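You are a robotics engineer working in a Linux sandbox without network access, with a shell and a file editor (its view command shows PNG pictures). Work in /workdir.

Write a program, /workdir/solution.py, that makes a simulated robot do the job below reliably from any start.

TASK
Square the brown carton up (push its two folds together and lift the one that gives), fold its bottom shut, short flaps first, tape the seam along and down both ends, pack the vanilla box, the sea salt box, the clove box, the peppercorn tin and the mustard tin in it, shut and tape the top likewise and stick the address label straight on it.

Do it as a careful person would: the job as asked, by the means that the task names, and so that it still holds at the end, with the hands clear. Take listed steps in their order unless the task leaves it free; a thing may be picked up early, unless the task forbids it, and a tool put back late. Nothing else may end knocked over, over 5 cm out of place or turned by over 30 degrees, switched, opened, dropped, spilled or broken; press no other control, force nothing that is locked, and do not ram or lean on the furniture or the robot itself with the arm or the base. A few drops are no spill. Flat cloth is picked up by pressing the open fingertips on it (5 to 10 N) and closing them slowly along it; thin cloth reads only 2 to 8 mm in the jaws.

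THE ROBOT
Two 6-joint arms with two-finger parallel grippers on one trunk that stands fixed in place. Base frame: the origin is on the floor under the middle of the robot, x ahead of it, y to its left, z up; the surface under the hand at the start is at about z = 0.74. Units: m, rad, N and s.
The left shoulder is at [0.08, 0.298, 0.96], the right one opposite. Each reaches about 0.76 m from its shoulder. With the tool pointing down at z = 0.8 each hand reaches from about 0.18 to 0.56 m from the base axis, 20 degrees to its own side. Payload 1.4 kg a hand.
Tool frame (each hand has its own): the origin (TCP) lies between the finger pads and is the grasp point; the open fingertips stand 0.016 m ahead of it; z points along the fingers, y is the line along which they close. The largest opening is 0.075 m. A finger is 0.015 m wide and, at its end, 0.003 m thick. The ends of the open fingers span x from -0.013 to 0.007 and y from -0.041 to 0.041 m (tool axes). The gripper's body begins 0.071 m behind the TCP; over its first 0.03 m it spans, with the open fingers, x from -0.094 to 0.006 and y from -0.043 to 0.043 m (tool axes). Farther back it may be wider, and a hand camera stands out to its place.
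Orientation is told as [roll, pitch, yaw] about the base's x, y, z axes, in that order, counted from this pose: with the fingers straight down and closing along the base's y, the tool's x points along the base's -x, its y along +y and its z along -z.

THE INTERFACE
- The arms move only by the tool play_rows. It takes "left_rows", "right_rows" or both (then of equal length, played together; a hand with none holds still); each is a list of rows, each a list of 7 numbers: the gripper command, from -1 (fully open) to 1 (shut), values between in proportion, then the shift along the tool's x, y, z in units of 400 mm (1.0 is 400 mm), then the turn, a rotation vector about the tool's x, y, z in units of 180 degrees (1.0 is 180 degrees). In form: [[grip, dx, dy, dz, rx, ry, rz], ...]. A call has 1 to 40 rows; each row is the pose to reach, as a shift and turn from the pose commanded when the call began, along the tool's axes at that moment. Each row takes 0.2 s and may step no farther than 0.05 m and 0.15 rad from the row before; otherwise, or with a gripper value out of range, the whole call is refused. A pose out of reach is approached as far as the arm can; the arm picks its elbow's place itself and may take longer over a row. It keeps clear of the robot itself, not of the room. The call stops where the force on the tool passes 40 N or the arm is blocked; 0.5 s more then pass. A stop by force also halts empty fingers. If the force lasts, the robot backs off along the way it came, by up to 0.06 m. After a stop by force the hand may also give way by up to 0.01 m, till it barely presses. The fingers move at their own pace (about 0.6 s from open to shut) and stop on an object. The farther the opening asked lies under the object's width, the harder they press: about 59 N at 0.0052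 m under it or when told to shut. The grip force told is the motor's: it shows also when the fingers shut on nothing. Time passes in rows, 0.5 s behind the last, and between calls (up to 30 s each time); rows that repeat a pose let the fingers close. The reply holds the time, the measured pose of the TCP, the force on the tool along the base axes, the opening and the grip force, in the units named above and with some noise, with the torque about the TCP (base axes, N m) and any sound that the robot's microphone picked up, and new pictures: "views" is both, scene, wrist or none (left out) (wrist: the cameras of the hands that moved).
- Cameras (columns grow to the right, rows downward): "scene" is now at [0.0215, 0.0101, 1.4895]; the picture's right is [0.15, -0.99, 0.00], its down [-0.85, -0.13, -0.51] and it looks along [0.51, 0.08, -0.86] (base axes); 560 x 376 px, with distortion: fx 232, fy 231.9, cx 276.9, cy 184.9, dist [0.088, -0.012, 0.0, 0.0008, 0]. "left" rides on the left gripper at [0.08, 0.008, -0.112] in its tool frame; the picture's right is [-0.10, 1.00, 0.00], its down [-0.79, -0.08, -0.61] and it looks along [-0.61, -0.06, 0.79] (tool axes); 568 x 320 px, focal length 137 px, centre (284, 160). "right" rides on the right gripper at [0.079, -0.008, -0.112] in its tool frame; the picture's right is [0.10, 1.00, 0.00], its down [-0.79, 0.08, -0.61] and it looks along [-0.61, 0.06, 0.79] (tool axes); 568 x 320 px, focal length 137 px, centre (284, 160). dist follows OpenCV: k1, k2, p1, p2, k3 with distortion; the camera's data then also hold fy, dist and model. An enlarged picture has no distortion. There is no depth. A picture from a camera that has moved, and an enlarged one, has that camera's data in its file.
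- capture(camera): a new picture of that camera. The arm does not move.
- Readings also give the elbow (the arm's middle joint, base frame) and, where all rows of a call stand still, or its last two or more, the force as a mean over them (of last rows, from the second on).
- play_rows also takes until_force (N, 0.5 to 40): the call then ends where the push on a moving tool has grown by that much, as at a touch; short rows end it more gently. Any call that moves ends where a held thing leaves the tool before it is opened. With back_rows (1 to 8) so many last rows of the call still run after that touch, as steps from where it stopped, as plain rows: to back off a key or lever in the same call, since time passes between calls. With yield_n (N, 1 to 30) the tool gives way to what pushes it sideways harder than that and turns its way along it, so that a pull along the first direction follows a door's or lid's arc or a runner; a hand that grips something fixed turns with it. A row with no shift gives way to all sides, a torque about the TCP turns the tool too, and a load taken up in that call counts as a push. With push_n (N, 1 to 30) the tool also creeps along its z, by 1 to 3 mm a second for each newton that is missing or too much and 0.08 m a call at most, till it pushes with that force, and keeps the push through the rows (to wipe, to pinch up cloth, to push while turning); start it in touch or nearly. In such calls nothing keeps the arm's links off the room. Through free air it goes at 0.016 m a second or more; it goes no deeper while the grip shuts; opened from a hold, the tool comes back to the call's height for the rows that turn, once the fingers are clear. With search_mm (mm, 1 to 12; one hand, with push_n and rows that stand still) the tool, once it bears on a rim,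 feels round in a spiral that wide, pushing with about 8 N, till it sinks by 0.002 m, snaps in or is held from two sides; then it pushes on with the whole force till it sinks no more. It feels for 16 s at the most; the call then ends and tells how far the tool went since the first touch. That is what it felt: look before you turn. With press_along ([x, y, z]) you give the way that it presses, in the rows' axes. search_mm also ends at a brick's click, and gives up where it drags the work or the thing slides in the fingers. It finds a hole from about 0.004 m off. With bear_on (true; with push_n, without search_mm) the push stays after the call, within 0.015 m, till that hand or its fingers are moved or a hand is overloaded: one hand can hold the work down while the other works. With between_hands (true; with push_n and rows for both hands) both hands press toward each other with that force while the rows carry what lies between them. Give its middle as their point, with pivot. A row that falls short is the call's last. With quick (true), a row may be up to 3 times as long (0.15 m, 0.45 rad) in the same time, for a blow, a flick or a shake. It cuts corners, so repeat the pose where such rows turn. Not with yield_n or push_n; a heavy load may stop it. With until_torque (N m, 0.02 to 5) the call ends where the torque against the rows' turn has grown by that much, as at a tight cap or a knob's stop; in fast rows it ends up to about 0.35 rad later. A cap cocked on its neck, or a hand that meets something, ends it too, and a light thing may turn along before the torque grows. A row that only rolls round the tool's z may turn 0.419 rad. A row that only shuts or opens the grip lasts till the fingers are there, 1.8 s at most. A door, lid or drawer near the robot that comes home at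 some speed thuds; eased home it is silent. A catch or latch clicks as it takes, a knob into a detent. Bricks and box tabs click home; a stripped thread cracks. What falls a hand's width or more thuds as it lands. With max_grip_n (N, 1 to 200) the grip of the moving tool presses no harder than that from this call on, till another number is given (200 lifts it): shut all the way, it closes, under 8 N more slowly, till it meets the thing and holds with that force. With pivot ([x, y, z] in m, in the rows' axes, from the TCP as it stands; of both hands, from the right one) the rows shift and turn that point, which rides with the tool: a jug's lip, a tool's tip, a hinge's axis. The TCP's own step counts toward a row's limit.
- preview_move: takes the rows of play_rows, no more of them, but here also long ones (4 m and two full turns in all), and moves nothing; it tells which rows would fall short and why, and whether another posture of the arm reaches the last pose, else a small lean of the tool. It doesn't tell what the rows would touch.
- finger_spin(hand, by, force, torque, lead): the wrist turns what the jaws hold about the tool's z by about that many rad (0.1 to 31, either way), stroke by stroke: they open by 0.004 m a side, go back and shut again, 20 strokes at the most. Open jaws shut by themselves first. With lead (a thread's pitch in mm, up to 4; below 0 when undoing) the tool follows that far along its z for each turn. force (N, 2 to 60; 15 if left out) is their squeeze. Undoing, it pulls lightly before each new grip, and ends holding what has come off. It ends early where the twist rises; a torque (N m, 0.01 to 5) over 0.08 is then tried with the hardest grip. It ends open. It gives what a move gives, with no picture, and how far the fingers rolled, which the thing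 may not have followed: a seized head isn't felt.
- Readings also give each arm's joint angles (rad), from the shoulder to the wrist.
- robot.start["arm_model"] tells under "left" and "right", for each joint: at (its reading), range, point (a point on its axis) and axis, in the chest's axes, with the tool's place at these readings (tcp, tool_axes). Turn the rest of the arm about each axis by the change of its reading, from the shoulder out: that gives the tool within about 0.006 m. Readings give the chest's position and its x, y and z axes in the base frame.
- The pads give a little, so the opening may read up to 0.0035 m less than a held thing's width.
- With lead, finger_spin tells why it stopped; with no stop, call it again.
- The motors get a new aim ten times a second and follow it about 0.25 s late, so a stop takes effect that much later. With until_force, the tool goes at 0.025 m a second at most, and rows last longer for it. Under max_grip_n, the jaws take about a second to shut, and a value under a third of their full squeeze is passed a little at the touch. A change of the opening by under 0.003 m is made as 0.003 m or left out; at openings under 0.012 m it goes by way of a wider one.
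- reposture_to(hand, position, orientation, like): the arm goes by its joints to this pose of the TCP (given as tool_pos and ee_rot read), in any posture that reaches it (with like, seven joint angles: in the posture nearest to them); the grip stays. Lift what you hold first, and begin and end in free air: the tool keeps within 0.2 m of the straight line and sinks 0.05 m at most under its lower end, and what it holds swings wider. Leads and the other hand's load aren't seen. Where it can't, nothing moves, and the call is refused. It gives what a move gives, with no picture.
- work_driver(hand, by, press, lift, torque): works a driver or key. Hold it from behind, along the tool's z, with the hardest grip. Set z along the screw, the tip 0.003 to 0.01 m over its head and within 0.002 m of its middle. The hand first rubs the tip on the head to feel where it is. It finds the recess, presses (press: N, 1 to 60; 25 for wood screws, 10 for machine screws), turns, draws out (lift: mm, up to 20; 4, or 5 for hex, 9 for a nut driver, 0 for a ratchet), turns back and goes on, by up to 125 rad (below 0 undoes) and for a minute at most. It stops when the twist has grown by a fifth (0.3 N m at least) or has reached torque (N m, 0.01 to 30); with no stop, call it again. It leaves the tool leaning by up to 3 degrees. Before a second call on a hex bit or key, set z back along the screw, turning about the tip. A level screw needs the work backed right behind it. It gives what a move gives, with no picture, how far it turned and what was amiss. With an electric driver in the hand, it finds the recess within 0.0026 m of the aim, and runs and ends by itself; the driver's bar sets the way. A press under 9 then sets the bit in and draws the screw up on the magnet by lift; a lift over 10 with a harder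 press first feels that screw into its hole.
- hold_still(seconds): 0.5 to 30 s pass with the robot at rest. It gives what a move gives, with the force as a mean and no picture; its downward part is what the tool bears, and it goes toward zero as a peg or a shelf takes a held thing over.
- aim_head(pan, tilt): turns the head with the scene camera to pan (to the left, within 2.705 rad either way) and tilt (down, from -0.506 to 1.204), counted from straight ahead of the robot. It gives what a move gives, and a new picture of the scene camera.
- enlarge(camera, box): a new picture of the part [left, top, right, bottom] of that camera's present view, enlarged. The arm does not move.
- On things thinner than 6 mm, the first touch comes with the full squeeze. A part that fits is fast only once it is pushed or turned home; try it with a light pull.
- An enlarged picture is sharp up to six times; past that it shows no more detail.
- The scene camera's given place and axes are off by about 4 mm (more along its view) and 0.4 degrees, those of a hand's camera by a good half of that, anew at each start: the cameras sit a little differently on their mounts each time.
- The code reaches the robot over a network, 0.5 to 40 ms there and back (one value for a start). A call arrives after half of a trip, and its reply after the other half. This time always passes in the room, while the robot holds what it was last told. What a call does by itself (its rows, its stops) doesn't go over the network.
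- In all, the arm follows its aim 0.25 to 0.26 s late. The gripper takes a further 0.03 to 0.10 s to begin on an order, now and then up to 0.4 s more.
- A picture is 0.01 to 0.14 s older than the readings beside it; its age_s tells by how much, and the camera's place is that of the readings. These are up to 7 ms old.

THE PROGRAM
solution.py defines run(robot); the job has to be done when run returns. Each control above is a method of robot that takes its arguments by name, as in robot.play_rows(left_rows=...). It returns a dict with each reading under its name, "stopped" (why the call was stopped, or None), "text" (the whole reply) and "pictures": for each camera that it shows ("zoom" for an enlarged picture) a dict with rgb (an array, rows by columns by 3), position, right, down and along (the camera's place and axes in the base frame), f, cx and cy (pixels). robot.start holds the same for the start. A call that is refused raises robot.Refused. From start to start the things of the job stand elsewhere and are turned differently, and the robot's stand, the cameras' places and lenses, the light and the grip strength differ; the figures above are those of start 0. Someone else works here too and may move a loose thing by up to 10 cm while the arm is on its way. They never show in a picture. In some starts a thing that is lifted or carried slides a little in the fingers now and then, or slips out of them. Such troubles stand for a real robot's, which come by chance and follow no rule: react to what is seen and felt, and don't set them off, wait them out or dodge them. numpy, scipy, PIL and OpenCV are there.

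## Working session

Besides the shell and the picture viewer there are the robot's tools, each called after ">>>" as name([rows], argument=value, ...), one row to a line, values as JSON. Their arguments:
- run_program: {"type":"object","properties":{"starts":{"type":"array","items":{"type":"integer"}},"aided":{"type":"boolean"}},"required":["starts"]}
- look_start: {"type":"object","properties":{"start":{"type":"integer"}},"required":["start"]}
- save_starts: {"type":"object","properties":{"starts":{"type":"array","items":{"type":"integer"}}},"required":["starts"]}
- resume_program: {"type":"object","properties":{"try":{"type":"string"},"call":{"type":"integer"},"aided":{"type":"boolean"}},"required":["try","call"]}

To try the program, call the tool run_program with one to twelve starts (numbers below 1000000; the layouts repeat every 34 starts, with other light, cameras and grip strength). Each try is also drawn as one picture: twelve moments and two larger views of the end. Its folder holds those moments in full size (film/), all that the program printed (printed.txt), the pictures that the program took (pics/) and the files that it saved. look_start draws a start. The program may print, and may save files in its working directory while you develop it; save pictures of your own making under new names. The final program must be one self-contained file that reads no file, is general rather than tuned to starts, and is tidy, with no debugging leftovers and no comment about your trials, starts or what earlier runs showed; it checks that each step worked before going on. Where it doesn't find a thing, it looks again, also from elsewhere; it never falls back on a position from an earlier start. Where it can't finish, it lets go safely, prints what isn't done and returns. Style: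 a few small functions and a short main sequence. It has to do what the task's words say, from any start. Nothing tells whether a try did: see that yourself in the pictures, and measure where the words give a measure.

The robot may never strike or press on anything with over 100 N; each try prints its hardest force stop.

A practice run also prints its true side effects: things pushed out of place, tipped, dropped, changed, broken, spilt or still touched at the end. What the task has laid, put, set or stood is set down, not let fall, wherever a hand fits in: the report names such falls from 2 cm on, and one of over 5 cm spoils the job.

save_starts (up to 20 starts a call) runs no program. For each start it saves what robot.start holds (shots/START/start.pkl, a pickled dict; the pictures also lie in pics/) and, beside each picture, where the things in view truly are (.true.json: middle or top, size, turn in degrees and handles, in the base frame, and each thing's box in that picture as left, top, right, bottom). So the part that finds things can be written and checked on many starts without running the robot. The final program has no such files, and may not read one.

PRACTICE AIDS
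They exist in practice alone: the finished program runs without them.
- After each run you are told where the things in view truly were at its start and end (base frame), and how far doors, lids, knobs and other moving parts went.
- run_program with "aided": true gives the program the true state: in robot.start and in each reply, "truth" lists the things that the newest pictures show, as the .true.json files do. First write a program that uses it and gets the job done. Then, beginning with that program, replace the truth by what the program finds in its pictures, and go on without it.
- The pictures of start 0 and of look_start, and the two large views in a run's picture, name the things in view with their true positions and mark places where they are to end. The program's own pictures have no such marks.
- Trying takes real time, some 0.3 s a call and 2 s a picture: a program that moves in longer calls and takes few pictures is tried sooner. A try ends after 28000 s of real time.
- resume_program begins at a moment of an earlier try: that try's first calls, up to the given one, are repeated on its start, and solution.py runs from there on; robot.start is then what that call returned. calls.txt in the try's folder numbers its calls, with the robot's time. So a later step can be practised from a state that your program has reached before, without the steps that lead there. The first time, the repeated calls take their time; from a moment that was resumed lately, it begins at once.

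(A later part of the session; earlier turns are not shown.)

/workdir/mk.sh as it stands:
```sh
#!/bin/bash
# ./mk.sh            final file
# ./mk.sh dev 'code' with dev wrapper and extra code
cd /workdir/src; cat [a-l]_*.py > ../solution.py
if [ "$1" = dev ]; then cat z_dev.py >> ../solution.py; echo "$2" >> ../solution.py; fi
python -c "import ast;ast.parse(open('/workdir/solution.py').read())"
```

```bash
cd /workdir && ./mk.sh dev '' && cp -r src old/src_067
```

```text
(no output)
```

>>> run_program(starts=[146,157,160,166,169,154,155,159,167,149,165,140], aided=true)

```text
start 146: the program ran to its end; ended at 171 s after 95 calls; force stops 0; side effects: none; picture: runs/067_start146/film.png
truly, at the start (base frame, m): vanilla box middle [0.218, 0.292, 0.753], turned -88.0 degrees; brown carton inside top [0.395, 0.127, 0.818], turned -96.0 degrees; sea salt box middle [0.538, 0.361, 0.76], turned -83.0 degrees; clove box middle [0.442, 0.386, 0.758], turned 74.0 degrees; peppercorn tin middle [0.301, 0.286, 0.76], turned -102.0 degrees; mustard tin middle [0.357, 0.48, 0.76], turned -48.0 degrees; address label middle [0.4, -0.203, 0.815], turned -97.0 degrees; red tape gun middle [0.452, -0.383, 0.769], turned -6.0 degrees; label feeder middle [0.426, -0.206, 0.777], turned -97.0 degrees; brown carton left bottom flap middle [0.357, 0.161, 0.748], turned to 0.0 degrees (shut 90.0, open 0.0); brown carton front bottom flap middle [0.351, 0.131, 0.742], turned to 0.0 degrees (shut 90.0, open 0.0); brown carton left wall middle [0.442, 0.152, 0.748], turned to 2.0 degrees (shut 90.0, open 0.0); brown carton left top flap middle [0.527, 0.144, 0.748], turned to 0.0 degrees (shut 90.0, open 0.0); brown carton right bottom flap middle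 [0.337, -0.048, 0.744], turned to -0.0 degrees (shut 90.0, open 0.0); brown carton front top flap middle [0.527, 0.114, 0.742], turned to 0.0 degrees (shut 90.0, open 0.0); brown carton back bottom flap middle [0.336, -0.018, 0.751], turned to 0.0 degrees (shut 90.0, open 0.0)
truly, at the end (base frame, m): vanilla box middle [0.218, 0.292, 0.753], turned -88.0 degrees; brown carton inside top [0.395, 0.127, 0.818], turned -96.0 degrees; sea salt box middle [0.538, 0.361, 0.76], turned -83.0 degrees; clove box middle [0.442, 0.386, 0.758], turned 74.0 degrees; peppercorn tin middle [0.301, 0.286, 0.76], turned -102.0 degrees; mustard tin middle [0.357, 0.48, 0.76], turned -48.0 degrees; address label middle [0.4, -0.203, 0.815], turned -97.0 degrees; label feeder middle [0.426, -0.206, 0.777], turned -97.0 degrees; red tape gun middle [0.452, -0.383, 0.769], turned -6.0 degrees; brown carton left bottom flap middle [0.357, 0.161, 0.748], turned to 0.0 degrees (shut 90.0, open 0.0); brown carton front bottom flap middle [0.351, 0.131, 0.742], turned to 0.0 degrees (shut 90.0, open 0.0); brown carton left wall middle [0.442, 0.152, 0.748], turned to 2.0 degrees (shut 90.0, open 0.0); brown carton left top flap middle [0.527, 0.144, 0.748], turned to 0.0 degrees (shut 90.0, open 0.0); brown carton right bottom flap middle [0.337, -0.048, 0.744], turned to -0.0 degrees (shut 90.0, open 0.0); brown carton back bottom flap middle [0.336, -0.018, 0.751], turned to 0.0 degrees (shut 90.0, open 0.0); brown carton front top flap middle [0.527, 0.114, 0.742], turned to 0.0 degrees (shut 90.0, open 0.0)
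truly, parts that move: brown carton left bottom flap turns from 90 (shut) to 0 (open) degrees: 0 at the start, 0 to 0 on the way, 0 at the end; brown carton front bottom flap turns from 90 (shut) to 0 (open) degrees: 0 at the start, 0 to 0 on the way, 0 at the end; brown carton left wall turns from 90 (shut) to 0 (open) degrees: 2 at the start, 2 to 2 on the way, 2 at the end; brown carton left top flap turns from 90 (shut) to 0 (open) degrees: 0 at the start, 0 to 0 on the way, 0 at the end; brown carton right bottom flap turns from 90 (shut) to 0 (open) degrees: -0 at the start, -0 to -0 on the way, -0 at the end; brown carton front top flap turns from 90 (shut) to 0 (open) degrees: 0 at the start, 0 to 0 on the way, 0 at the end; brown carton back bottom flap turns from 90 (shut) to 0 (open) degrees: 0 at the start, 0 to 0 on the way, 0 at the end; brown carton back wall turns from 90 (shut) to 0 (open) degrees: 178 at the start, 178 to 178 on the way, 178 at the end
#14 26s Trying again: cannot find the vanilla box
solution.py:2220: UserWarning: Optimal rotation is not uniquely or poorly defined for the given sets of vectors.
  A, B = np.array(A), np.array(B); R = Rotation.align_vectors(B - B.mean(0), A - A.mean(0))[0].as_matrix()
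#33 60s Trying again: cannot find the vanilla box
#52 94s Trying again: cannot find the vanilla box
#71 128s Trying again: cannot find the vanilla box
#90 164s Stopped: cannot find the vanilla box. Not done: looking over the table, squaring the carton, shutting its bottom, taping its bottom, packing it, shutting its top, taping its top, putting the tape gun back, sticking the label on.
#95 171s END cpu 67 TRUE[0.439 0.123 0.819] y-5.7 up+y tilt0 sh178.0 bot 0,0,0,? top 0,0,?,?

start 157: the program ran to its end; ended at 1363 s after 560 calls; force stops 0; side effects: none; picture: runs/067_start157/film.png
truly, at the start (base frame, m): brown carton middle [0.368, -0.003, 0.742], turned -81.0 degrees; vanilla box middle [0.446, 0.424, 0.753], turned -134.0 degrees; brown carton inside top [0.324, -0.01, 0.818], turned -81.0 degrees; sea salt box middle [0.497, 0.215, 0.76], turned 60.0 degrees; clove box middle [0.391, 0.226, 0.758], turned 165.0 degrees; peppercorn tin middle [0.297, 0.255, 0.76], turned 105.0 degrees; mustard tin middle [0.549, 0.309, 0.76], turned 119.0 degrees; address label middle [0.552, -0.292, 0.815], turned -96.0 degrees; red tape gun middle [0.473, -0.492, 0.769], turned 16.0 degrees; brown carton back bottom flap middle [0.304, -0.165, 0.751], turned to 0.0 degrees (shut 90.0, open 0.0); brown carton back wall middle [0.392, -0.151, 0.751], turned to 178.0 degrees (shut 90.0, open 0.0); brown carton left wall middle [0.364, 0.027, 0.748], turned to 2.0 degrees (shut 90.0, open 0.0); label feeder middle [0.577, -0.294, 0.777], turned -96.0 degrees; brown carton left top flap middle [0.448, 0.04, 0.748], turned to 0.0 degrees (shut 90.0, open 0.0); brown carton left bottom flap middle [0.28, 0.014, 0.748], turned to 0.0 degrees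 (shut 90.0, open 0.0); brown carton back top flap middle [0.479, -0.137, 0.751], turned to 0.0 degrees (shut 90.0, open 0.0)
truly, at the end (base frame, m): brown carton middle [0.493, 0.073, 0.792], turned -9.0 degrees; vanilla box middle [0.456, 0.046, 0.76], turned 171.0 degrees; brown carton inside top [0.48, -0.003, 0.748], turned -9.0 degrees; sea salt box middle [0.421, -0.015, 0.767], turned -10.0 degrees; clove box middle [0.559, 0.022, 0.765], turned 171.0 degrees; peppercorn tin middle [0.548, -0.047, 0.767], turned 66.0 degrees; mustard tin middle [0.486, -0.021, 0.765], turned 57.0 degrees; address label middle [0.491, -0.034, 0.845], turned -100.0 degrees; red tape gun middle [0.468, -0.491, 0.769], turned 16.0 degrees; brown carton left top flap middle [0.415, 0.008, 0.839], turned to 89.7 degrees (shut 90.0, open 0.0); label feeder middle [0.577, -0.294, 0.777], turned -96.0 degrees; brown carton back top flap middle [0.479, -0.042, 0.843], turned to 90.0 degrees (shut 90.0, open 0.0); brown carton front top flap middle [0.487, 0.035, 0.843], turned to 89.9 degrees (shut 90.0, open 0.0); brown carton back wall middle [0.473, -0.08, 0.792], turned to 91.9 degrees (shut 90.0, open 0.0); brown carton left wall middle [0.377, 0.013, 0.792], turned to 88.1 degrees (shut 90.0, open 0.0); brown carton right top flap middle [0.55, -0.015, 0.839], turned to 89.7 degrees (shut 90.0, open 0.0)
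truly, parts that move: brown carton back bottom flap turns from 90 (shut) to 0 (open) degrees: 0 at the start, 0 to 90.4 on the way, 90 at the end; brown carton back wall turns from 90 (shut) to 0 (open) degrees: 178 at the start, 45 to 178 on the way, 91.9 at the end; brown carton left wall turns from 90 (shut) to 0 (open) degrees: 2 at the start, 2 to 135 on the way, 88.1 at the end; brown carton left top flap turns from 90 (shut) to 0 (open) degrees: 0 at the start, -51.1 to 132 on the way, 89.7 at the end; brown carton left bottom flap turns from 90 (shut) to 0 (open) degrees: 0 at the start, 0 to 153.2 on the way, 89.7 at the end; brown carton back top flap turns from 90 (shut) to 0 (open) degrees: 0 at the start, -3.7 to 90.3 on the way, 90 at the end; brown carton front top flap turns from 90 (shut) to 0 (open) degrees: 0 at the start, 0 to 90.3 on the way, 89.9 at the end; brown carton front bottom flap turns from 90 (shut) to 0 (open) degrees: 0 at the start, 0 to 90.4 on the way, 90 at the end
#90 219s Trying again: the folds did not give
#560 1363s END cpu 129 TRUE[ 0.48  -0.003  0.792] y81.0 up+z tilt0 sh91.9 bot ?,?,?,? top 90,90,90,90

start 160: the program ran to its end; ended at 1292 s after 527 calls; force stops 0; side effects: none; picture: runs/067_start160/film.png
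truly, at the start (base frame, m): vanilla box middle [0.48, 0.328, 0.753], turned -109.0 degrees; brown carton inside top [0.489, 0.088, 0.818], turned -109.0 degrees; sea salt box middle [0.694, 0.22, 0.76], turned -35.0 degrees; clove box middle [0.736, 0.371, 0.758], turned -77.0 degrees; peppercorn tin middle [0.621, 0.348, 0.76], turned -118.0 degrees; mustard tin middle [0.42, 0.511, 0.76], turned -106.0 degrees; address label middle [0.67, -0.174, 0.815], turned -92.0 degrees; brown carton back bottom flap middle [0.399, -0.04, 0.751], turned to 0.0 degrees (shut 90.0, open 0.0); brown carton back wall middle [0.484, -0.068, 0.751], turned to 178.0 degrees (shut 90.0, open 0.0); brown carton front bottom flap middle [0.447, 0.102, 0.742], turned to 0.0 degrees (shut 90.0, open 0.0); brown carton left bottom flap middle [0.46, 0.129, 0.748], turned to 0.0 degrees (shut 90.0, open 0.0); brown carton back top flap middle [0.568, -0.097, 0.751], turned to 0.0 degrees (shut 90.0, open 0.0); brown carton left wall middle [0.541, 0.102, 0.748], turned to 2.0 degrees (shut 90.0, open 0.0); brown carton left top flap middle [0.621, 0.075, 0.748], turned to 0.0 degrees (shut 90.0, open 0.0)
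truly, at the end (base frame, m): brown carton middle [0.509, 0.08, 0.792], turned -9.0 degrees; vanilla box middle [0.471, 0.052, 0.76], turned 173.0 degrees; brown carton inside top [0.497, 0.004, 0.748], turned -9.0 degrees; sea salt box middle [0.437, -0.015, 0.767], turned -11.0 degrees; clove box middle [0.572, 0.031, 0.765], turned 171.0 degrees; peppercorn tin middle [0.566, -0.041, 0.767], turned -126.0 degrees; mustard tin middle [0.507, -0.014, 0.765], turned -161.0 degrees; address label middle [0.507, -0.028, 0.845], turned -99.0 degrees; brown carton left top flap middle [0.431, 0.015, 0.839], turned to 89.7 degrees (shut 90.0, open 0.0); brown carton front top flap middle [0.503, 0.042, 0.843], turned to 89.8 degrees (shut 90.0, open 0.0); brown carton back top flap middle [0.495, -0.035, 0.843], turned to 90.0 degrees (shut 90.0, open 0.0); brown carton left wall middle [0.393, 0.019, 0.792], turned to 88.6 degrees (shut 90.0, open 0.0); brown carton back wall middle [0.489, -0.073, 0.792], turned to 91.4 degrees (shut 90.0, open 0.0); brown carton left bottom flap middle [0.431, 0.015, 0.745], turned to 89.7 degrees (shut 90.0, open 0.0); brown carton front bottom flap middle [0.503, 0.042, 0.742], turned to 90.0 degrees (shut 90.0, open 0.0); brown carton right top flap middle [0.567, -0.008, 0.839], turned to 89.7 degrees (shut 90.0, open 0.0)
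truly, parts that move: brown carton back bottom flap turns from 90 (shut) to 0 (open) degrees: 0 at the start, 0 to 90.4 on the way, 90 at the end; brown carton back wall turns from 90 (shut) to 0 (open) degrees: 178 at the start, 45 to 178 on the way, 91.4 at the end; brown carton front bottom flap turns from 90 (shut) to 0 (open) degrees: 0 at the start, 0 to 90.5 on the way, 90 at the end; brown carton left bottom flap turns from 90 (shut) to 0 (open) degrees: 0 at the start, 0 to 153.4 on the way, 89.7 at the end; brown carton back top flap turns from 90 (shut) to 0 (open) degrees: 0 at the start, -7 to 90.3 on the way, 90 at the end; brown carton left wall turns from 90 (shut) to 0 (open) degrees: 2 at the start, 2 to 135 on the way, 88.6 at the end; brown carton left top flap turns from 90 (shut) to 0 (open) degrees: 0 at the start, -55.2 to 132 on the way, 89.7 at the end; brown carton front top flap turns from 90 (shut) to 0 (open) degrees: 0 at the start, -0.5 to 90.3 on the way, 89.8 at the end
#527 1292s END cpu 138 TRUE[0.497 0.004 0.792] y81.3 up+z tilt0 sh91.4 bot 90,90,?,? top 90,90,90,90

start 166: the program ran to its end; ended at 1315 s after 549 calls; force stops 0; side effects: none; picture: runs/067_start166/film.png
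truly, at the start (base frame, m): brown carton middle [0.441, -0.007, 0.742], turned -90.0 degrees; vanilla box middle [0.63, 0.241, 0.753], turned 88.0 degrees; brown carton inside top [0.396, -0.007, 0.818], turned -90.0 degrees; sea salt box middle [0.624, 0.038, 0.76], turned -25.0 degrees; clove box middle [0.67, -0.112, 0.758], turned -67.0 degrees; peppercorn tin middle [0.475, 0.169, 0.76], turned 166.0 degrees; mustard tin middle [0.38, 0.342, 0.76], turned 124.0 degrees; address label middle [0.6, -0.375, 0.815], turned -90.0 degrees; red tape gun middle [0.494, -0.498, 0.769], turned 5.0 degrees; brown carton back bottom flap middle [0.352, -0.157, 0.751], turned to 0.0 degrees (shut 90.0, open 0.0); brown carton back wall middle [0.441, -0.157, 0.751], turned to 178.0 degrees (shut 90.0, open 0.0); label feeder middle [0.626, -0.375, 0.777], turned -90.0 degrees
truly, at the end (base frame, m): brown carton middle [0.513, 0.093, 0.792], turned -9.0 degrees; vanilla box middle [0.476, 0.068, 0.76], turned 170.0 degrees; brown carton inside top [0.501, 0.017, 0.748], turned -9.0 degrees; sea salt box middle [0.448, 0.004, 0.767], turned -8.0 degrees; clove box middle [0.574, 0.044, 0.765], turned -10.0 degrees; peppercorn tin middle [0.564, -0.031, 0.767], turned 141.0 degrees; mustard tin middle [0.51, -0.003, 0.765], turned 166.0 degrees; address label middle [0.513, -0.013, 0.845], turned -99.0 degrees; red tape gun middle [0.49, -0.497, 0.769], turned 5.0 degrees; brown carton left top flap middle [0.435, 0.029, 0.839], turned to 89.7 degrees (shut 90.0, open 0.0); brown carton front top flap middle [0.507, 0.055, 0.843], turned to 90.0 degrees (shut 90.0, open 0.0); brown carton back wall middle [0.492, -0.06, 0.792], turned to 91.6 degrees (shut 90.0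, open 0.0); brown carton back top flap middle [0.498, -0.022, 0.843], turned to 90.0 degrees (shut 90.0, open 0.0); brown carton left wall middle [0.397, 0.034, 0.792], turned to 88.4 degrees (shut 90.0, open 0.0); label feeder middle [0.626, -0.375, 0.777], turned -90.0 degrees; brown carton left bottom flap middle [0.435, 0.029, 0.745], turned to 89.7 degrees (shut 90.0, open 0.0)
truly, parts that move: brown carton back bottom flap turns from 90 (shut) to 0 (open) degrees: 0 at the start, 0 to 90.4 on the way, 90 at the end; brown carton back wall turns from 90 (shut) to 0 (open) degrees: 178 at the start, 45 to 178 on the way, 91.6 at the end; brown carton left bottom flap turns from 90 (shut) to 0 (open) degrees: 0 at the start, 0 to 153.3 on the way, 89.7 at the end; brown carton front bottom flap turns from 90 (shut) to 0 (open) degrees: 0 at the start, 0 to 90.5 on the way, 90 at the end; brown carton left wall turns from 90 (shut) to 0 (open) degrees: 2 at the start, 2 to 135 on the way, 88.4 at the end; brown carton left top flap turns from 90 (shut) to 0 (open) degrees: 0 at the start, -47.1 to 131.7 on the way, 89.7 at the end; brown carton front top flap turns from 90 (shut) to 0 (open) degrees: 0 at the start, -0.2 to 90.3 on the way, 90 at the end; brown carton back top flap turns from 90 (shut) to 0 (open) degrees: 0 at the start, -5.5 to 90.3 on the way, 90 at the end
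#77 191s STOP stopped in row 3 (right hand): the held thing left the tool; the commanded pose is now the measured one
#77 191s Trying again: stopped in row 3 (right hand): the held thing left the tool; the commanded pose is now the measured one
#78 192s STOP stopped in row 1 (right hand): the held thing left the tool; the commanded pose is now the measured one
#78 192s Trying again: stopped in row 1 (right hand): the held thing left the tool; the commanded pose is now the measured one
#549 1315s END cpu 126 TRUE[0.501 0.017 0.792] y80.5 up+z tilt0 sh91.6 bot ?,90,?,? top 90,90,90,?

start 169: the program ran to its end; ended at 1366 s after 574 calls; force stops 0; side effects: none; picture: runs/067_start169/film.png
truly, at the start (base frame, m): brown carton middle [0.418, -0.012, 0.742], turned -108.0 degrees; vanilla box middle [0.555, 0.166, 0.753], turned 92.0 degrees; brown carton inside top [0.375, 0.001, 0.818], turned -108.0 degrees; sea salt box middle [0.55, 0.294, 0.76], turned -106.0 degrees; clove box middle [0.518, 0.381, 0.758], turned -30.0 degrees; peppercorn tin middle [0.428, 0.259, 0.76], turned 72.0 degrees; mustard tin middle [0.274, 0.202, 0.76], turned -22.0 degrees; address label middle [0.548, -0.302, 0.815], turned -95.0 degrees; brown carton back bottom flap middle [0.287, -0.128, 0.751], turned to 0.0 degrees (shut 90.0, open 0.0); brown carton front bottom flap middle [0.333, 0.015, 0.742], turned to 0.0 degrees (shut 90.0, open 0.0); brown carton left bottom flap middle [0.346, 0.042, 0.748], turned to 0.0 degrees (shut 90.0, open 0.0); brown carton back wall middle [0.371, -0.155, 0.751], turned to 178.0 degrees (shut 90.0, open 0.0); brown carton left wall middle [0.427, 0.016, 0.748], turned to 2.0 degrees (shut 90.0, open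 0.0); brown carton back top flap middle [0.456, -0.182, 0.751], turned to 0.0 degrees (shut 90.0, open 0.0); brown carton left top flap middle [0.508, -0.01, 0.748], turned to 0.0 degrees (shut 90.0, open 0.0); label feeder middle [0.574, -0.304, 0.777], turned -95.0 degrees
truly, at the end (base frame, m): brown carton middle [0.466, 0.07, 0.792], turned -9.0 degrees; vanilla box middle [0.423, 0.046, 0.76], turned 172.0 degrees; brown carton inside top [0.455, -0.006, 0.748], turned -9.0 degrees; sea salt box middle [0.399, -0.021, 0.767], turned -8.0 degrees; clove box middle [0.531, 0.023, 0.765], turned -8.0 degrees; peppercorn tin middle [0.517, -0.048, 0.767], turned -26.0 degrees; mustard tin middle [0.465, -0.022, 0.765], turned -35.0 degrees; address label middle [0.466, -0.036, 0.845], turned -99.0 degrees; red tape gun middle [0.43, -0.445, 0.769], turned -2.0 degrees; brown carton front top flap middle [0.461, 0.032, 0.843], turned to 90.2 degrees (shut 90.0, open 0.0); brown carton left top flap middle [0.39, 0.006, 0.839], turned to 89.9 degrees (shut 90.0, open 0.0); brown carton back top flap middle [0.455, -0.045, 0.843], turned to 90.2 degrees (shut 90.0, open 0.0); brown carton back wall middle [0.449, -0.083, 0.792], turned to 92.5 degrees (shut 90.0, open 0.0); label feeder middle [0.575, -0.304, 0.777], turned -95.0 degrees; brown carton left wall middle [0.352, 0.01, 0.792], turned to 87.5 degrees (shut 90.0, open 0.0); brown carton right top flap middle [0.526, -0.018, 0.839], turned to 89.9 degrees (shut 90.0, open 0.0)
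truly, parts that move: brown carton back bottom flap turns from 90 (shut) to 0 (open) degrees: 0 at the start, 0 to 90.4 on the way, 90 at the end; brown carton front bottom flap turns from 90 (shut) to 0 (open) degrees: 0 at the start, 0 to 90.4 on the way, 90 at the end; brown carton left bottom flap turns from 90 (shut) to 0 (open) degrees: 0 at the start, 0 to 152.8 on the way, 89.7 at the end; brown carton back wall turns from 90 (shut) to 0 (open) degrees: 178 at the start, 45 to 178 on the way, 92.5 at the end; brown carton left wall turns from 90 (shut) to 0 (open) degrees: 2 at the start, 2 to 135 on the way, 87.5 at the end; brown carton back top flap turns from 90 (shut) to 0 (open) degrees: 0 at the start, -3.8 to 90.3 on the way, 90.2 at the end; brown carton left top flap turns from 90 (shut) to 0 (open) degrees: 0 at the start, -52.3 to 131.3 on the way, 89.9 at the end; brown carton front top flap turns from 90 (shut) to 0 (open) degrees: 0 at the start, -0.1 to 90.3 on the way, 90.2 at the end
#574 1366s END cpu 133 TRUE[ 0.455 -0.006  0.792] y81.2 up+z tilt0 sh92.5 bot ?,?,?,? top 90,90,90,90

start 154: the program ran to its end; ended at 490 s after 226 calls; force stops 0; side effects: none; picture: runs/067_start154/film.png
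truly, at the start (base frame, m): vanilla box middle [0.41, 0.347, 0.753], turned -39.0 degrees; brown carton inside top [0.382, 0.138, 0.818], turned -132.0 degrees; sea salt box middle [0.405, 0.534, 0.76], turned 172.0 degrees; clove box middle [0.387, 0.449, 0.758], turned 69.0 degrees; peppercorn tin middle [0.275, 0.456, 0.76], turned 98.0 degrees; mustard tin middle [0.536, 0.431, 0.76], turned 40.0 degrees; address label middle [0.45, -0.212, 0.815], turned -88.0 degrees; red tape gun middle [0.456, -0.376, 0.769], turned -11.0 degrees; label feeder middle [0.476, -0.211, 0.777], turned -88.0 degrees; brown carton right top flap middle [0.358, -0.083, 0.744], turned to -0.0 degrees (shut 90.0, open 0.0); brown carton back top flap middle [0.381, -0.063, 0.751], turned to 0.0 degrees (shut 90.0, open 0.0); brown carton right wall middle [0.295, -0.026, 0.744], turned to 2.0 degrees (shut 90.0, open 0.0); brown carton back wall middle [0.315, -0.004, 0.751], turned to 178.0 degrees (shut 90.0, open 0.0); brown carton right bottom flap middle [0.232, 0.03, 0.744], turned to -0.0 degrees (shut 90.0, open 0.0)
truly, at the end (base frame, m): vanilla box middle [0.548, 0.562, 0.773], turned 20.0 degrees; brown carton inside top [0.282, 0.402, 0.847], turned -93.0 degrees; sea salt box middle [0.458, 0.537, 0.76], turned 172.0 degrees; clove box middle [0.309, 0.579, 0.758], turned 40.0 degrees; mustard tin middle [0.536, 0.431, 0.76], turned 40.0 degrees; address label middle [0.45, -0.212, 0.815], turned -88.0 degrees; brown carton back wall middle [0.319, 0.267, 0.771], turned to 167.8 degrees (shut 90.0, open 0.0); brown carton left wall middle [0.328, 0.445, 0.798], turned to 12.2 degrees (shut 90.0, open 0.0); brown carton back top flap middle [0.408, 0.263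, 0.77], turned to -1.3 degrees (shut 90.0, open 0.0); brown carton left top flap middle [0.413, 0.441, 0.797], turned to -1.2 degrees (shut 90.0, open 0.0); brown carton back bottom flap middle [0.23, 0.272, 0.773], turned to 0.4 degrees (shut 90.0, open 0.0); brown carton left bottom flap middle [0.243, 0.449, 0.8], turned to -0.2 degrees (shut 90.0, open 0.0); brown carton front top flap middle [0.415, 0.414, 0.77], turned to 1.0 degrees (shut 90.0, open 0.0); brown carton front bottom flap middle [0.237, 0.422, 0.774], turned to 0.5 degrees (shut 90.0, open 0.0); brown carton right wall middle [0.317, 0.241, 0.745], turned to 12.2 degrees (shut 90.0, open 0.0); red tape gun middle [0.456, -0.376, 0.769], turned -11.0 degrees
truly, parts that move: brown carton right top flap turns from 90 (shut) to 0 (open) degrees: -0 at the start, -0 to 5.5 on the way, 1.3 at the end; brown carton back top flap turns from 90 (shut) to 0 (open) degrees: 0 at the start, -6.8 to 0.5 on the way, -1.3 at the end; brown carton right wall turns from 90 (shut) to 0 (open) degrees: 2 at the start, 2 to 12.2 on the way, 12.2 at the end; brown carton back wall turns from 90 (shut) to 0 (open) degrees: 178 at the start, 130.3 to 178 on the way, 167.8 at the end; brown carton right bottom flap turns from 90 (shut) to 0 (open) degrees: -0 at the start, -0 to 0.7 on the way, 0 at the end; brown carton left bottom flap turns from 90 (shut) to 0 (open) degrees: 0 at the start, -0.2 to 0.3 on the way, -0.2 at the end; brown carton left wall turns from 90 (shut) to 0 (open) degrees: 2 at the start, 2 to 49.7 on the way, 12.2 at the end; brown carton left top flap turns from 90 (shut) to 0 (open) degrees: 0 at the start, -5.4 to 0 on the way, -1.2 at the end
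#96 223s Trying again: the folds did not give
#114 258s heard: thud
#121 302s Trying again: the carton does not stay square
#156 376s Trying again: the carton does not stay square
#190 434s Trying again: the carton does not look as it should
#221 481s Stopped: the carton does not look as it should. Not done: squaring the carton, shutting its bottom, taping its bottom, packing it, shutting its top, taping its top, putting the tape gun back, sticking the label on.
#226 490s END cpu 126 TRUE[0.327 0.4   0.846] y-3.0 up+y tilt14 sh167.8 bot 0,-0,0,? top 1,-1,-1,?

start 155: the program ran to its end; ended at 319 s after 146 calls; force stops 0; side effects: none; picture: runs/067_start155/film.png
truly, at the start (base frame, m): vanilla box middle [0.329, 0.383, 0.753], turned 1.0 degrees; brown carton inside top [0.359, 0.127, 0.818], turned -116.0 degrees; sea salt box middle [0.498, 0.452, 0.76], turned 133.0 degrees; clove box middle [0.579, 0.183, 0.758], turned -32.0 degrees; peppercorn tin middle [0.378, 0.483, 0.76], turned 178.0 degrees; mustard tin middle [0.459, 0.316, 0.76], turned -108.0 degrees; address label middle [0.475, -0.269, 0.815], turned -84.0 degrees; brown carton back bottom flap middle [0.254, 0.012, 0.751], turned to 0.0 degrees (shut 90.0, open 0.0); brown carton back wall middle [0.333, -0.027, 0.751], turned to 178.0 degrees (shut 90.0, open 0.0); brown carton back top flap middle [0.413, -0.067, 0.751], turned to 0.0 degrees (shut 90.0, open 0.0); brown carton front bottom flap middle [0.32, 0.146, 0.742], turned to 0.0 degrees (shut 90.0, open 0.0); brown carton left bottom flap middle [0.336, 0.172, 0.748], turned to 0.0 degrees (shut 90.0, open 0.0); brown carton left wall middle [0.413, 0.134, 0.748], turned to 2.0 degrees (shut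 90.0, open 0.0); brown carton front top flap middle [0.479, 0.068, 0.742], turned to 0.0 degrees (shut 90.0, open 0.0); brown carton left top flap middle [0.489, 0.097, 0.748], turned to 0.0 degrees (shut 90.0, open 0.0); label feeder middle [0.501, -0.266, 0.777], turned -84.0 degrees
truly, at the end (base frame, m): brown carton middle [0.42, 0.435, 0.742], turned -96.0 degrees; vanilla box middle [0.259, 0.492, 0.753], turned 58.0 degrees; brown carton inside top [0.375, 0.44, 0.818], turned -96.0 degrees; sea salt box middle [0.512, 0.554, 0.76], turned 171.0 degrees; clove box middle [0.591, 0.341, 0.758], turned -2.0 degrees; peppercorn tin middle [0.394, 0.572, 0.76], turned -175.0 degrees; mustard tin middle [0.452, 0.565, 0.76], turned -175.0 degrees; address label middle [0.475, -0.269, 0.815], turned -84.0 degrees; brown carton back bottom flap middle [0.315, 0.305, 0.797], turned to 0.1 degrees (shut 90.0, open 0.0); brown carton back wall middle [0.404, 0.295, 0.797], turned to 159.8 degrees (shut 90.0, open 0.0); brown carton right bottom flap middle [0.315, 0.27, 0.768], turned to -0.0 degrees (shut 90.0, open 0.0); brown carton right wall middle [0.4, 0.26, 0.768], turned to 20.2 degrees (shut 90.0, open 0.0); brown carton back top flap middle [0.492, 0.285, 0.797], turned to 0.3 degrees (shut 90.0, open 0.0); brown carton left bottom flap middle [0.339, 0.48, 0.771], turned to 0.1 degrees (shut 90.0, open 0.0); brown carton right top flap middle [0.484, 0.251, 0.768], turned to -0.2 degrees (shut 90.0, open 0.0); brown carton front bottom flap middle [0.331, 0.445, 0.742], turned to 1.1 degrees (shut 90.0, open 0.0)
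truly, parts that move: brown carton back bottom flap turns from 90 (shut) to 0 (open) degrees: 0 at the start, 0 to 0.1 on the way, 0.1 at the end; brown carton back wall turns from 90 (shut) to 0 (open) degrees: 178 at the start, 123.1 to 178 on the way, 159.8 at the end; brown carton back top flap turns from 90 (shut) to 0 (open) degrees: 0 at the start, 0 to 0.3 on the way, 0.3 at the end; brown carton front bottom flap turns from 90 (shut) to 0 (open) degrees: 0 at the start, 0 to 1.2 on the way, 1.1 at the end; brown carton left bottom flap turns from 90 (shut) to 0 (open) degrees: 0 at the start, 0 to 0.1 on the way, 0.1 at the end; brown carton left wall turns from 90 (shut) to 0 (open) degrees: 2 at the start, 2 to 56.9 on the way, 20.2 at the end; brown carton front top flap turns from 90 (shut) to 0 (open) degrees: 0 at the start, 0 to 0.7 on the way, 0.5 at the end; brown carton left top flap turns from 90 (shut) to 0 (open) degrees: 0 at the start, 0 to 0.8 on the way, 0.7 at the end
#94 215s Trying again: the folds did not give
#111 248s heard: thud
#126 296s Trying again: the carton does not stay square
#132 308s Trying again: the left hand cannot reach [0.437 0.546 0.767]
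#137 312s Trying again: the left hand cannot reach [0.437 0.546 0.767]
#142 315s Stopped: the left hand cannot reach [0.437 0.546 0.767]. Not done: squaring the carton, shutting its bottom, taping its bottom, packing it, shutting its top, taping its top, putting the tape gun back, sticking the label on.
#146 318s END cpu 70 TRUE[0.419 0.435 0.819] y-6.4 up+y tilt0 sh159.8 bot 1,0,0,-0 top ?,?,0,-0

start 159: the program ran to its end; ended at 1782 s after 787 calls; force stops 0; side effects: none; picture: runs/067_start159/film.png
truly, at the start (base frame, m): vanilla box middle [0.431, 0.236, 0.753], turned 53.0 degrees; brown carton inside top [0.474, -0.034, 0.818], turned -94.0 degrees; sea salt box middle [0.576, 0.157, 0.76], turned -79.0 degrees; clove box middle [0.497, 0.374, 0.758], turned 70.0 degrees; peppercorn tin middle [0.319, 0.15, 0.76], turned -6.0 degrees; mustard tin middle [0.284, 0.27, 0.76], turned 12.0 degrees; address label middle [0.602, -0.361, 0.815], turned -92.0 degrees; brown carton left bottom flap middle [0.436, -0.002, 0.748], turned to 0.0 degrees (shut 90.0, open 0.0); red tape gun middle [0.458, -0.534, 0.769], turned -4.0 degrees; brown carton front bottom flap middle [0.43, -0.031, 0.742], turned to 0.0 degrees (shut 90.0, open 0.0); brown carton left wall middle [0.52, -0.007, 0.748], turned to 2.0 degrees (shut 90.0, open 0.0); brown carton back bottom flap middle [0.419, -0.181, 0.751], turned to 0.0 degrees (shut 90.0, open 0.0); brown carton left top flap middle [0.605, -0.013, 0.748], turned to 0.0 degrees (shut 90.0, open 0.0); brown carton back wall middle [0.508, -0.187, 0.751], turned to 178.0 degrees (shut 90.0, open 0.0); label feeder middle [0.628, -0.362, 0.777], turned -92.0 degrees
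truly, at the end (base frame, m): brown carton middle [0.544, 0.084, 0.792], turned -9.0 degrees; vanilla box middle [0.508, 0.072, 0.76], turned -9.0 degrees; sea salt box middle [0.475, 0.001, 0.767], turned -10.0 degrees; clove box middle [0.604, 0.039, 0.765], turned -13.0 degrees; peppercorn tin middle [0.593, -0.031, 0.767], turned 1.0 degrees; mustard tin middle [0.534, -0.005, 0.763], turned 70.0 degrees; address label middle [0.55, -0.021, 0.845], turned -100.0 degrees; red tape gun middle [0.454, -0.529, 0.769], turned -3.0 degrees; brown carton back wall middle [0.523, -0.068, 0.792], turned to 91.8 degrees (shut 90.0, open 0.0); brown carton back top flap middle [0.529, -0.03, 0.843], turned to 90.2 degrees (shut 90.0, open 0.0); brown carton left top flap middle [0.466, 0.02, 0.839], turned to 89.8 degrees (shut 90.0, open 0.0); label feeder middle [0.628, -0.362, 0.777], turned -92.0 degrees; brown carton front top flap middle [0.538, 0.047, 0.843], turned to 89.9 degrees (shut 90.0, open 0.0); brown carton left wall middle [0.428, 0.025, 0.792], turned to 88.2 degrees (shut 90.0, open 0.0); brown carton back bottom flap middle [0.529, -0.03, 0.742], turned to 90.0 degrees (shut 90.0, open 0.0); brown carton left bottom flap middle [0.466, 0.02, 0.745], turned to 89.7 degrees (shut 90.0, open 0.0)
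truly, parts that move: brown carton left bottom flap turns from 90 (shut) to 0 (open) degrees: 0 at the start, 0 to 152 on the way, 89.7 at the end; brown carton front bottom flap turns from 90 (shut) to 0 (open) degrees: 0 at the start, 0 to 90.4 on the way, 90 at the end; brown carton left wall turns from 90 (shut) to 0 (open) degrees: 2 at the start, 2 to 135 on the way, 88.2 at the end; brown carton back bottom flap turns from 90 (shut) to 0 (open) degrees: 0 at the start, 0 to 90.5 on the way, 90 at the end; brown carton left top flap turns from 90 (shut) to 0 (open) degrees: 0 at the start, -49.8 to 132 on the way, 89.8 at the end; brown carton back wall turns from 90 (shut) to 0 (open) degrees: 178 at the start, 45 to 178 on the way, 91.8 at the end; brown carton front top flap turns from 90 (shut) to 0 (open) degrees: 0 at the start, -0.4 to 90.3 on the way, 89.9 at the end; brown carton right bottom flap turns from 90 (shut) to 0 (open) degrees: -0 at the start, -0 to 154.1 on the way, 89.7 at the end
#214 570s STOP stopped in row 8 (right hand): the arm was blocked; the commanded pose is now the measured one
#215 572s STOP stopped in row 2 (right hand): the arm was blocked; the commanded pose is now the measured one
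#216 573s STOP stopped in row 2 (right hand): the arm was blocked; the commanded pose is now the measured one
#344 882s Trying again: the peppercorn tin is not where it was
#450 1120s Trying again: a long flap did not close
#546 1321s Trying again: a long flap did not close
#630 1473s Trying again: the tape did not stick
#631 1476s STOP stopped in row 6 (right hand): the arm was blocked; the commanded pose is now the measured one
#631 1476s Trying again: stopped in row 6 (right hand): the arm was blocked; the commanded pose is now the measured one
#642 1497s REACH right hand out of reach, approached as far as the arm can: row 10 (row 10: the arm would meet the other arm; short by 0.
#642 1497s Trying again: a hand is out of reach
#649 1513s STOP stopped in row 13 (right hand): the arm was blocked; the commanded pose is now the measured one
#651 1516s STOP stopped in row 7 (left hand): the arm was blocked (hand on something outside); the commanded pose is now the measured one
#651 1516s Trying again: stopped in row 7 (left hand): the arm was blocked (hand on something outside); the commanded pose is now the measured one
#659 1530s REACH left hand out of reach, approached as far as the arm can: row 5 (row 5: the arm would meet the other arm; short by 0.005
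#659 1530s REACH right hand out of reach, approached as far as the arm can: row 5 (row 5: the arm would meet the other arm; short by 0.00
#659 1530s Trying again: a hand is out of reach
#718 1650s STOP stopped in row 28 (right hand): the arm was blocked; the commanded pose is now the measured one
#724 1659s STOP stopped in row 9 (right hand): the arm was blocked; the commanded pose is now the measured one
#787 1782s END cpu 144 TRUE[0.531 0.009 0.792] y80.6 up+z tilt0 sh91.8 bot ?,?,90,? top 90,90,90,?

start 167: the program ran to its end; ended at 1326 s after 549 calls; force stops 0; side effects: none; picture: runs/067_start167/film.png
truly, at the start (base frame, m): vanilla box middle [0.415, 0.296, 0.753], turned 4.0 degrees; brown carton inside top [0.407, 0.099, 0.818], turned -98.0 degrees; sea salt box middle [0.548, 0.46, 0.76], turned -114.0 degrees; clove box middle [0.607, 0.283, 0.758], turned -12.0 degrees; peppercorn tin middle [0.439, 0.493, 0.76], turned 38.0 degrees; mustard tin middle [0.526, 0.338, 0.76], turned 11.0 degrees; address label middle [0.589, -0.199, 0.815], turned -93.0 degrees; brown carton back bottom flap middle [0.342, -0.043, 0.751], turned to 0.0 degrees (shut 90.0, open 0.0); brown carton front bottom flap middle [0.364, 0.106, 0.742], turned to 0.0 degrees (shut 90.0, open 0.0); brown carton back wall middle [0.43, -0.056, 0.751], turned to 178.0 degrees (shut 90.0, open 0.0); brown carton left bottom flap middle [0.372, 0.135, 0.748], turned to 0.0 degrees (shut 90.0, open 0.0); brown carton left wall middle [0.456, 0.123, 0.748], turned to 2.0 degrees (shut 90.0, open 0.0); brown carton back top flap middle [0.517, -0.069, 0.751], turned to 0.0 degrees (shut 90.0, open 0.0); brown carton left top flap middle [0.54, 0.11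, 0.748], turned to 0.0 degrees (shut 90.0, open 0.0); label feeder middle [0.615, -0.2, 0.777], turned -93.0 degrees
truly, at the end (base frame, m): brown carton middle [0.482, 0.08, 0.792], turned -9.0 degrees; vanilla box middle [0.441, 0.053, 0.76], turned -7.0 degrees; sea salt box middle [0.4, -0.005, 0.767], turned 172.0 degrees; clove box middle [0.545, 0.026, 0.765], turned -10.0 degrees; peppercorn tin middle [0.534, -0.042, 0.767], turned 13.0 degrees; mustard tin middle [0.475, -0.016, 0.765], turned -29.0 degrees; address label middle [0.48, -0.028, 0.845], turned -100.0 degrees; brown carton back top flap middle [0.467, -0.035, 0.843], turned to 90.0 degrees (shut 90.0, open 0.0); brown carton back wall middle [0.461, -0.072, 0.792], turned to 91.4 degrees (shut 90.0, open 0.0); brown carton left top flap middle [0.404, 0.016, 0.839], turned to 89.7 degrees (shut 90.0, open 0.0); brown carton front top flap middle [0.476, 0.042, 0.843], turned to 89.8 degrees (shut 90.0, open 0.0); red tape gun middle [0.553, -0.357, 0.769], turned 9.0 degrees; brown carton left wall middle [0.366, 0.021, 0.792], turned to 88.6 degrees (shut 90.0, open 0.0); label feeder middle [0.615, -0.2, 0.777], turned -93.0 degrees; brown carton right top flap middle [0.539, -0.008, 0.839], turned to 89.7 degrees (shut 90.0, open 0.0); brown carton back bottom flap middle [0.467, -0.035, 0.742], turned to 90.0 degrees (shut 90.0, open 0.0)
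truly, parts that move: brown carton back bottom flap turns from 90 (shut) to 0 (open) degrees: 0 at the start, 0 to 90.4 on the way, 90 at the end; brown carton front bottom flap turns from 90 (shut) to 0 (open) degrees: 0 at the start, 0 to 90.5 on the way, 90 at the end; brown carton back wall turns from 90 (shut) to 0 (open) degrees: 178 at the start, 45 to 178 on the way, 91.4 at the end; brown carton left bottom flap turns from 90 (shut) to 0 (open) degrees: 0 at the start, 0 to 153.2 on the way, 89.7 at the end; brown carton left wall turns from 90 (shut) to 0 (open) degrees: 2 at the start, 2 to 135 on the way, 88.6 at the end; brown carton back top flap turns from 90 (shut) to 0 (open) degrees: 0 at the start, -3.1 to 90.3 on the way, 90 at the end; brown carton left top flap turns from 90 (shut) to 0 (open) degrees: 0 at the start, -53.5 to 132 on the way, 89.7 at the end; brown carton front top flap turns from 90 (shut) to 0 (open) degrees: 0 at the start, -0.3 to 90.3 on the way, 89.8 at the end
#43 111s Trying again: the hand did not get the sea salt box
#549 1326s END cpu 137 TRUE[0.47  0.004 0.792] y80.7 up+z tilt0 sh91.4 bot ?,?,?,? top 90,90,90,90

start 149: the program ran to its end; ended at 1584 s after 614 calls; force stops 0; side effects: none; picture: runs/067_start149/film.png
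truly, at the start (base frame, m): vanilla box middle [0.44, 0.291, 0.753], turned 85.0 degrees; brown carton inside top [0.435, 0.02, 0.818], turned -90.0 degrees; sea salt box middle [0.566, 0.357, 0.76], turned 109.0 degrees; clove box middle [0.595, 0.174, 0.758], turned 155.0 degrees; peppercorn tin middle [0.312, 0.168, 0.76], turned 9.0 degrees; mustard tin middle [0.4, 0.179, 0.76], turned -134.0 degrees; address label middle [0.6, -0.325, 0.815], turned -90.0 degrees; brown carton back bottom flap middle [0.391, -0.13, 0.751], turned to 0.0 degrees (shut 90.0, open 0.0); brown carton front bottom flap middle [0.391, 0.02, 0.742], turned to 0.0 degrees (shut 90.0, open 0.0); brown carton back wall middle [0.48, -0.13, 0.751], turned to 178.0 degrees (shut 90.0, open 0.0); brown carton left bottom flap middle [0.395, 0.05, 0.748], turned to 0.0 degrees (shut 90.0, open 0.0); brown carton left wall middle [0.48, 0.05, 0.748], turned to 2.0 degrees (shut 90.0, open 0.0); brown carton back top flap middle [0.569, -0.13, 0.751], turned to 0.0 degrees (shut 90.0, open 0.0); brown carton front top flap middle [0.569, 0.02, 0.742], turned to 0.0 degrees (shut 90.0, open 0.0); brown carton left top flap middle [0.565, 0.05, 0.748], turned to 0.0 degrees (shut 90.0, open 0.0); label feeder middle [0.626, -0.325, 0.777], turned -90.0 degrees
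truly, at the end (base frame, m): brown carton middle [0.41, -0.024, 0.792], turned -105.0 degrees; vanilla box middle [0.38, 0.01, 0.76], turned -100.0 degrees; brown carton inside top [0.336, -0.005, 0.748], turned -105.0 degrees; sea salt box middle [0.334, 0.058, 0.767], turned -100.0 degrees; clove box middle [0.354, -0.088, 0.765], turned 76.0 degrees; peppercorn tin middle [0.294, -0.044, 0.767], turned -109.0 degrees; mustard tin middle [0.325, 0.278, 0.766], turned -146.0 degrees; address label middle [0.6, -0.325, 0.815], turned -90.0 degrees; brown carton right top flap middle [0.304, -0.129, 0.873], turned to -28.1 degrees (shut 90.0, open 0.0); brown carton left top flap middle [0.365, 0.114, 0.873], turned to -29.1 degrees (shut 90.0, open 0.0); brown carton right wall middle [0.308, -0.112, 0.792], turned to 87.5 degrees (shut 90.0, open 0.0); brown carton left wall middle [0.361, 0.095, 0.792], turned to 87.5 degrees (shut 90.0, open 0.0); brown carton front top flap middle [0.411, -0.024, 0.881], turned to -1.4 degrees (shut 90.0, open 0.0); brown carton back top flap middle [0.261, 0.008, 0.881], turned to 2.4 degrees (shut 90.0, open 0.0); red tape gun middle [0.482, -0.479, 0.769], turned 40.0 degrees; brown carton right bottom flap middle [0.316, -0.074, 0.745], turned to 89.7 degrees (shut 90.0, open 0.0)
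truly, parts that move: brown carton back bottom flap turns from 90 (shut) to 0 (open) degrees: 0 at the start, -0.5 to 90.4 on the way, 90 at the end; brown carton front bottom flap turns from 90 (shut) to 0 (open) degrees: 0 at the start, 0 to 90.4 on the way, 90 at the end; brown carton back wall turns from 90 (shut) to 0 (open) degrees: 178 at the start, 45 to 178 on the way, 92.5 at the end; brown carton left bottom flap turns from 90 (shut) to 0 (open) degrees: 0 at the start, 0 to 151.5 on the way, 89.7 at the end; brown carton left wall turns from 90 (shut) to 0 (open) degrees: 2 at the start, 2 to 135 on the way, 87.5 at the end; brown carton back top flap turns from 90 (shut) to 0 (open) degrees: 0 at the start, -1.8 to 2.4 on the way, 2.4 at the end; brown carton front top flap turns from 90 (shut) to 0 (open) degrees: 0 at the start, -1.4 to 2.2 on the way, -1.4 at the end; brown carton left top flap turns from 90 (shut) to 0 (open) degrees: 0 at the start, -52.2 to 1.5 on the way, -29.1 at the end
#141 417s Trying again: the carton does not look as it should
#184 551s Trying again: the carton does not look as it should
#251 761s Trying again: the left hand is held up
#418 1138s Trying again: the hand did not get the sea salt box
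#429 1164s REACH left hand out of reach, approached as far as the arm can: row 20 (row 20: joint 4 at its end (1 is at the shoulder); sho
#476 1287s Trying again: the peppercorn tin finds no room in the carton
#495 1327s Trying again: the peppercorn tin is not where it was
#511 1358s Trying again: the hand did not get the peppercorn tin
#542 1433s Trying again: the hand did not get the mustard tin
#560 1472s Trying again: the hand did not get the mustard tin
#577 1508s Trying again: the hand did not get the mustard tin
#594 1548s Trying again: the hand did not get the mustard tin
#609 1579s Stopped: the mustard tin is not where it was. Not done: packing it, shutting its top, taping its top, putting the tape gun back, sticking the label on.
#614 1584s END cpu 384 TRUE[ 0.335 -0.005  0.793] y-14.5 up+z tilt0 sh92.5 bot ?,?,?,90 top -1,-29,2,-28

start 165: the program ran to its end; ended at 1335 s after 566 calls; force stops 0; side effects: none; picture: runs/067_start165/film.png
truly, at the start (base frame, m): brown carton middle [0.453, 0.007, 0.742], turned -65.0 degrees; vanilla box middle [0.502, 0.415, 0.753], turned -162.0 degrees; brown carton inside top [0.413, -0.012, 0.818], turned -65.0 degrees; sea salt box middle [0.545, 0.276, 0.76], turned 120.0 degrees; clove box middle [0.387, 0.179, 0.758], turned -87.0 degrees; peppercorn tin middle [0.375, 0.429, 0.76], turned -42.0 degrees; mustard tin middle [0.354, 0.299, 0.76], turned 111.0 degrees; address label middle [0.568, -0.308, 0.815], turned -100.0 degrees; red tape gun middle [0.493, -0.463, 0.769], turned -7.0 degrees; brown carton back bottom flap middle [0.437, -0.167, 0.751], turned to 0.0 degrees (shut 90.0, open 0.0); label feeder middle [0.594, -0.313, 0.777], turned -100.0 degrees; brown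 carton back wall middle [0.517, -0.128, 0.751], turned to 178.0 degrees (shut 90.0, open 0.0)
truly, at the end (base frame, m): brown carton middle [0.508, 0.041, 0.792], turned -9.0 degrees; vanilla box middle [0.466, 0.018, 0.76], turned 171.0 degrees; brown carton inside top [0.496, -0.035, 0.748], turned -9.0 degrees; sea salt box middle [0.44, -0.047, 0.767], turned 173.0 degrees; clove box middle [0.571, -0.012, 0.765], turned -10.0 degrees; peppercorn tin middle [0.562, -0.079, 0.767], turned -64.0 degrees; mustard tin middle [0.507, -0.054, 0.765], turned 78.0 degrees; address label middle [0.508, -0.066, 0.846], turned -99.0 degrees; brown carton back top flap middle [0.497, -0.074, 0.843], turned to 90.0 degrees (shut 90.0, open 0.0); brown carton back wall middle [0.491, -0.112, 0.792], turned to 92.5 degrees (shut 90.0, open 0.0); red tape gun middle [0.493, -0.46, 0.769], turned -6.0 degrees; brown carton left top flap middle [0.432, -0.023, 0.839], turned to 89.7 degrees (shut 90.0, open 0.0); label feeder middle [0.594, -0.312, 0.777], turned -100.0 degrees; brown carton left wall middle [0.394, -0.019, 0.792], turned to 87.5 degrees (shut 90.0, open 0.0); brown carton front top flap middle [0.502, 0.003, 0.843], turned to 89.7 degrees (shut 90.0, open 0.0); brown carton right top flap middle [0.567, -0.048, 0.839], turned to 89.7 degrees (shut 90.0, open 0.0)
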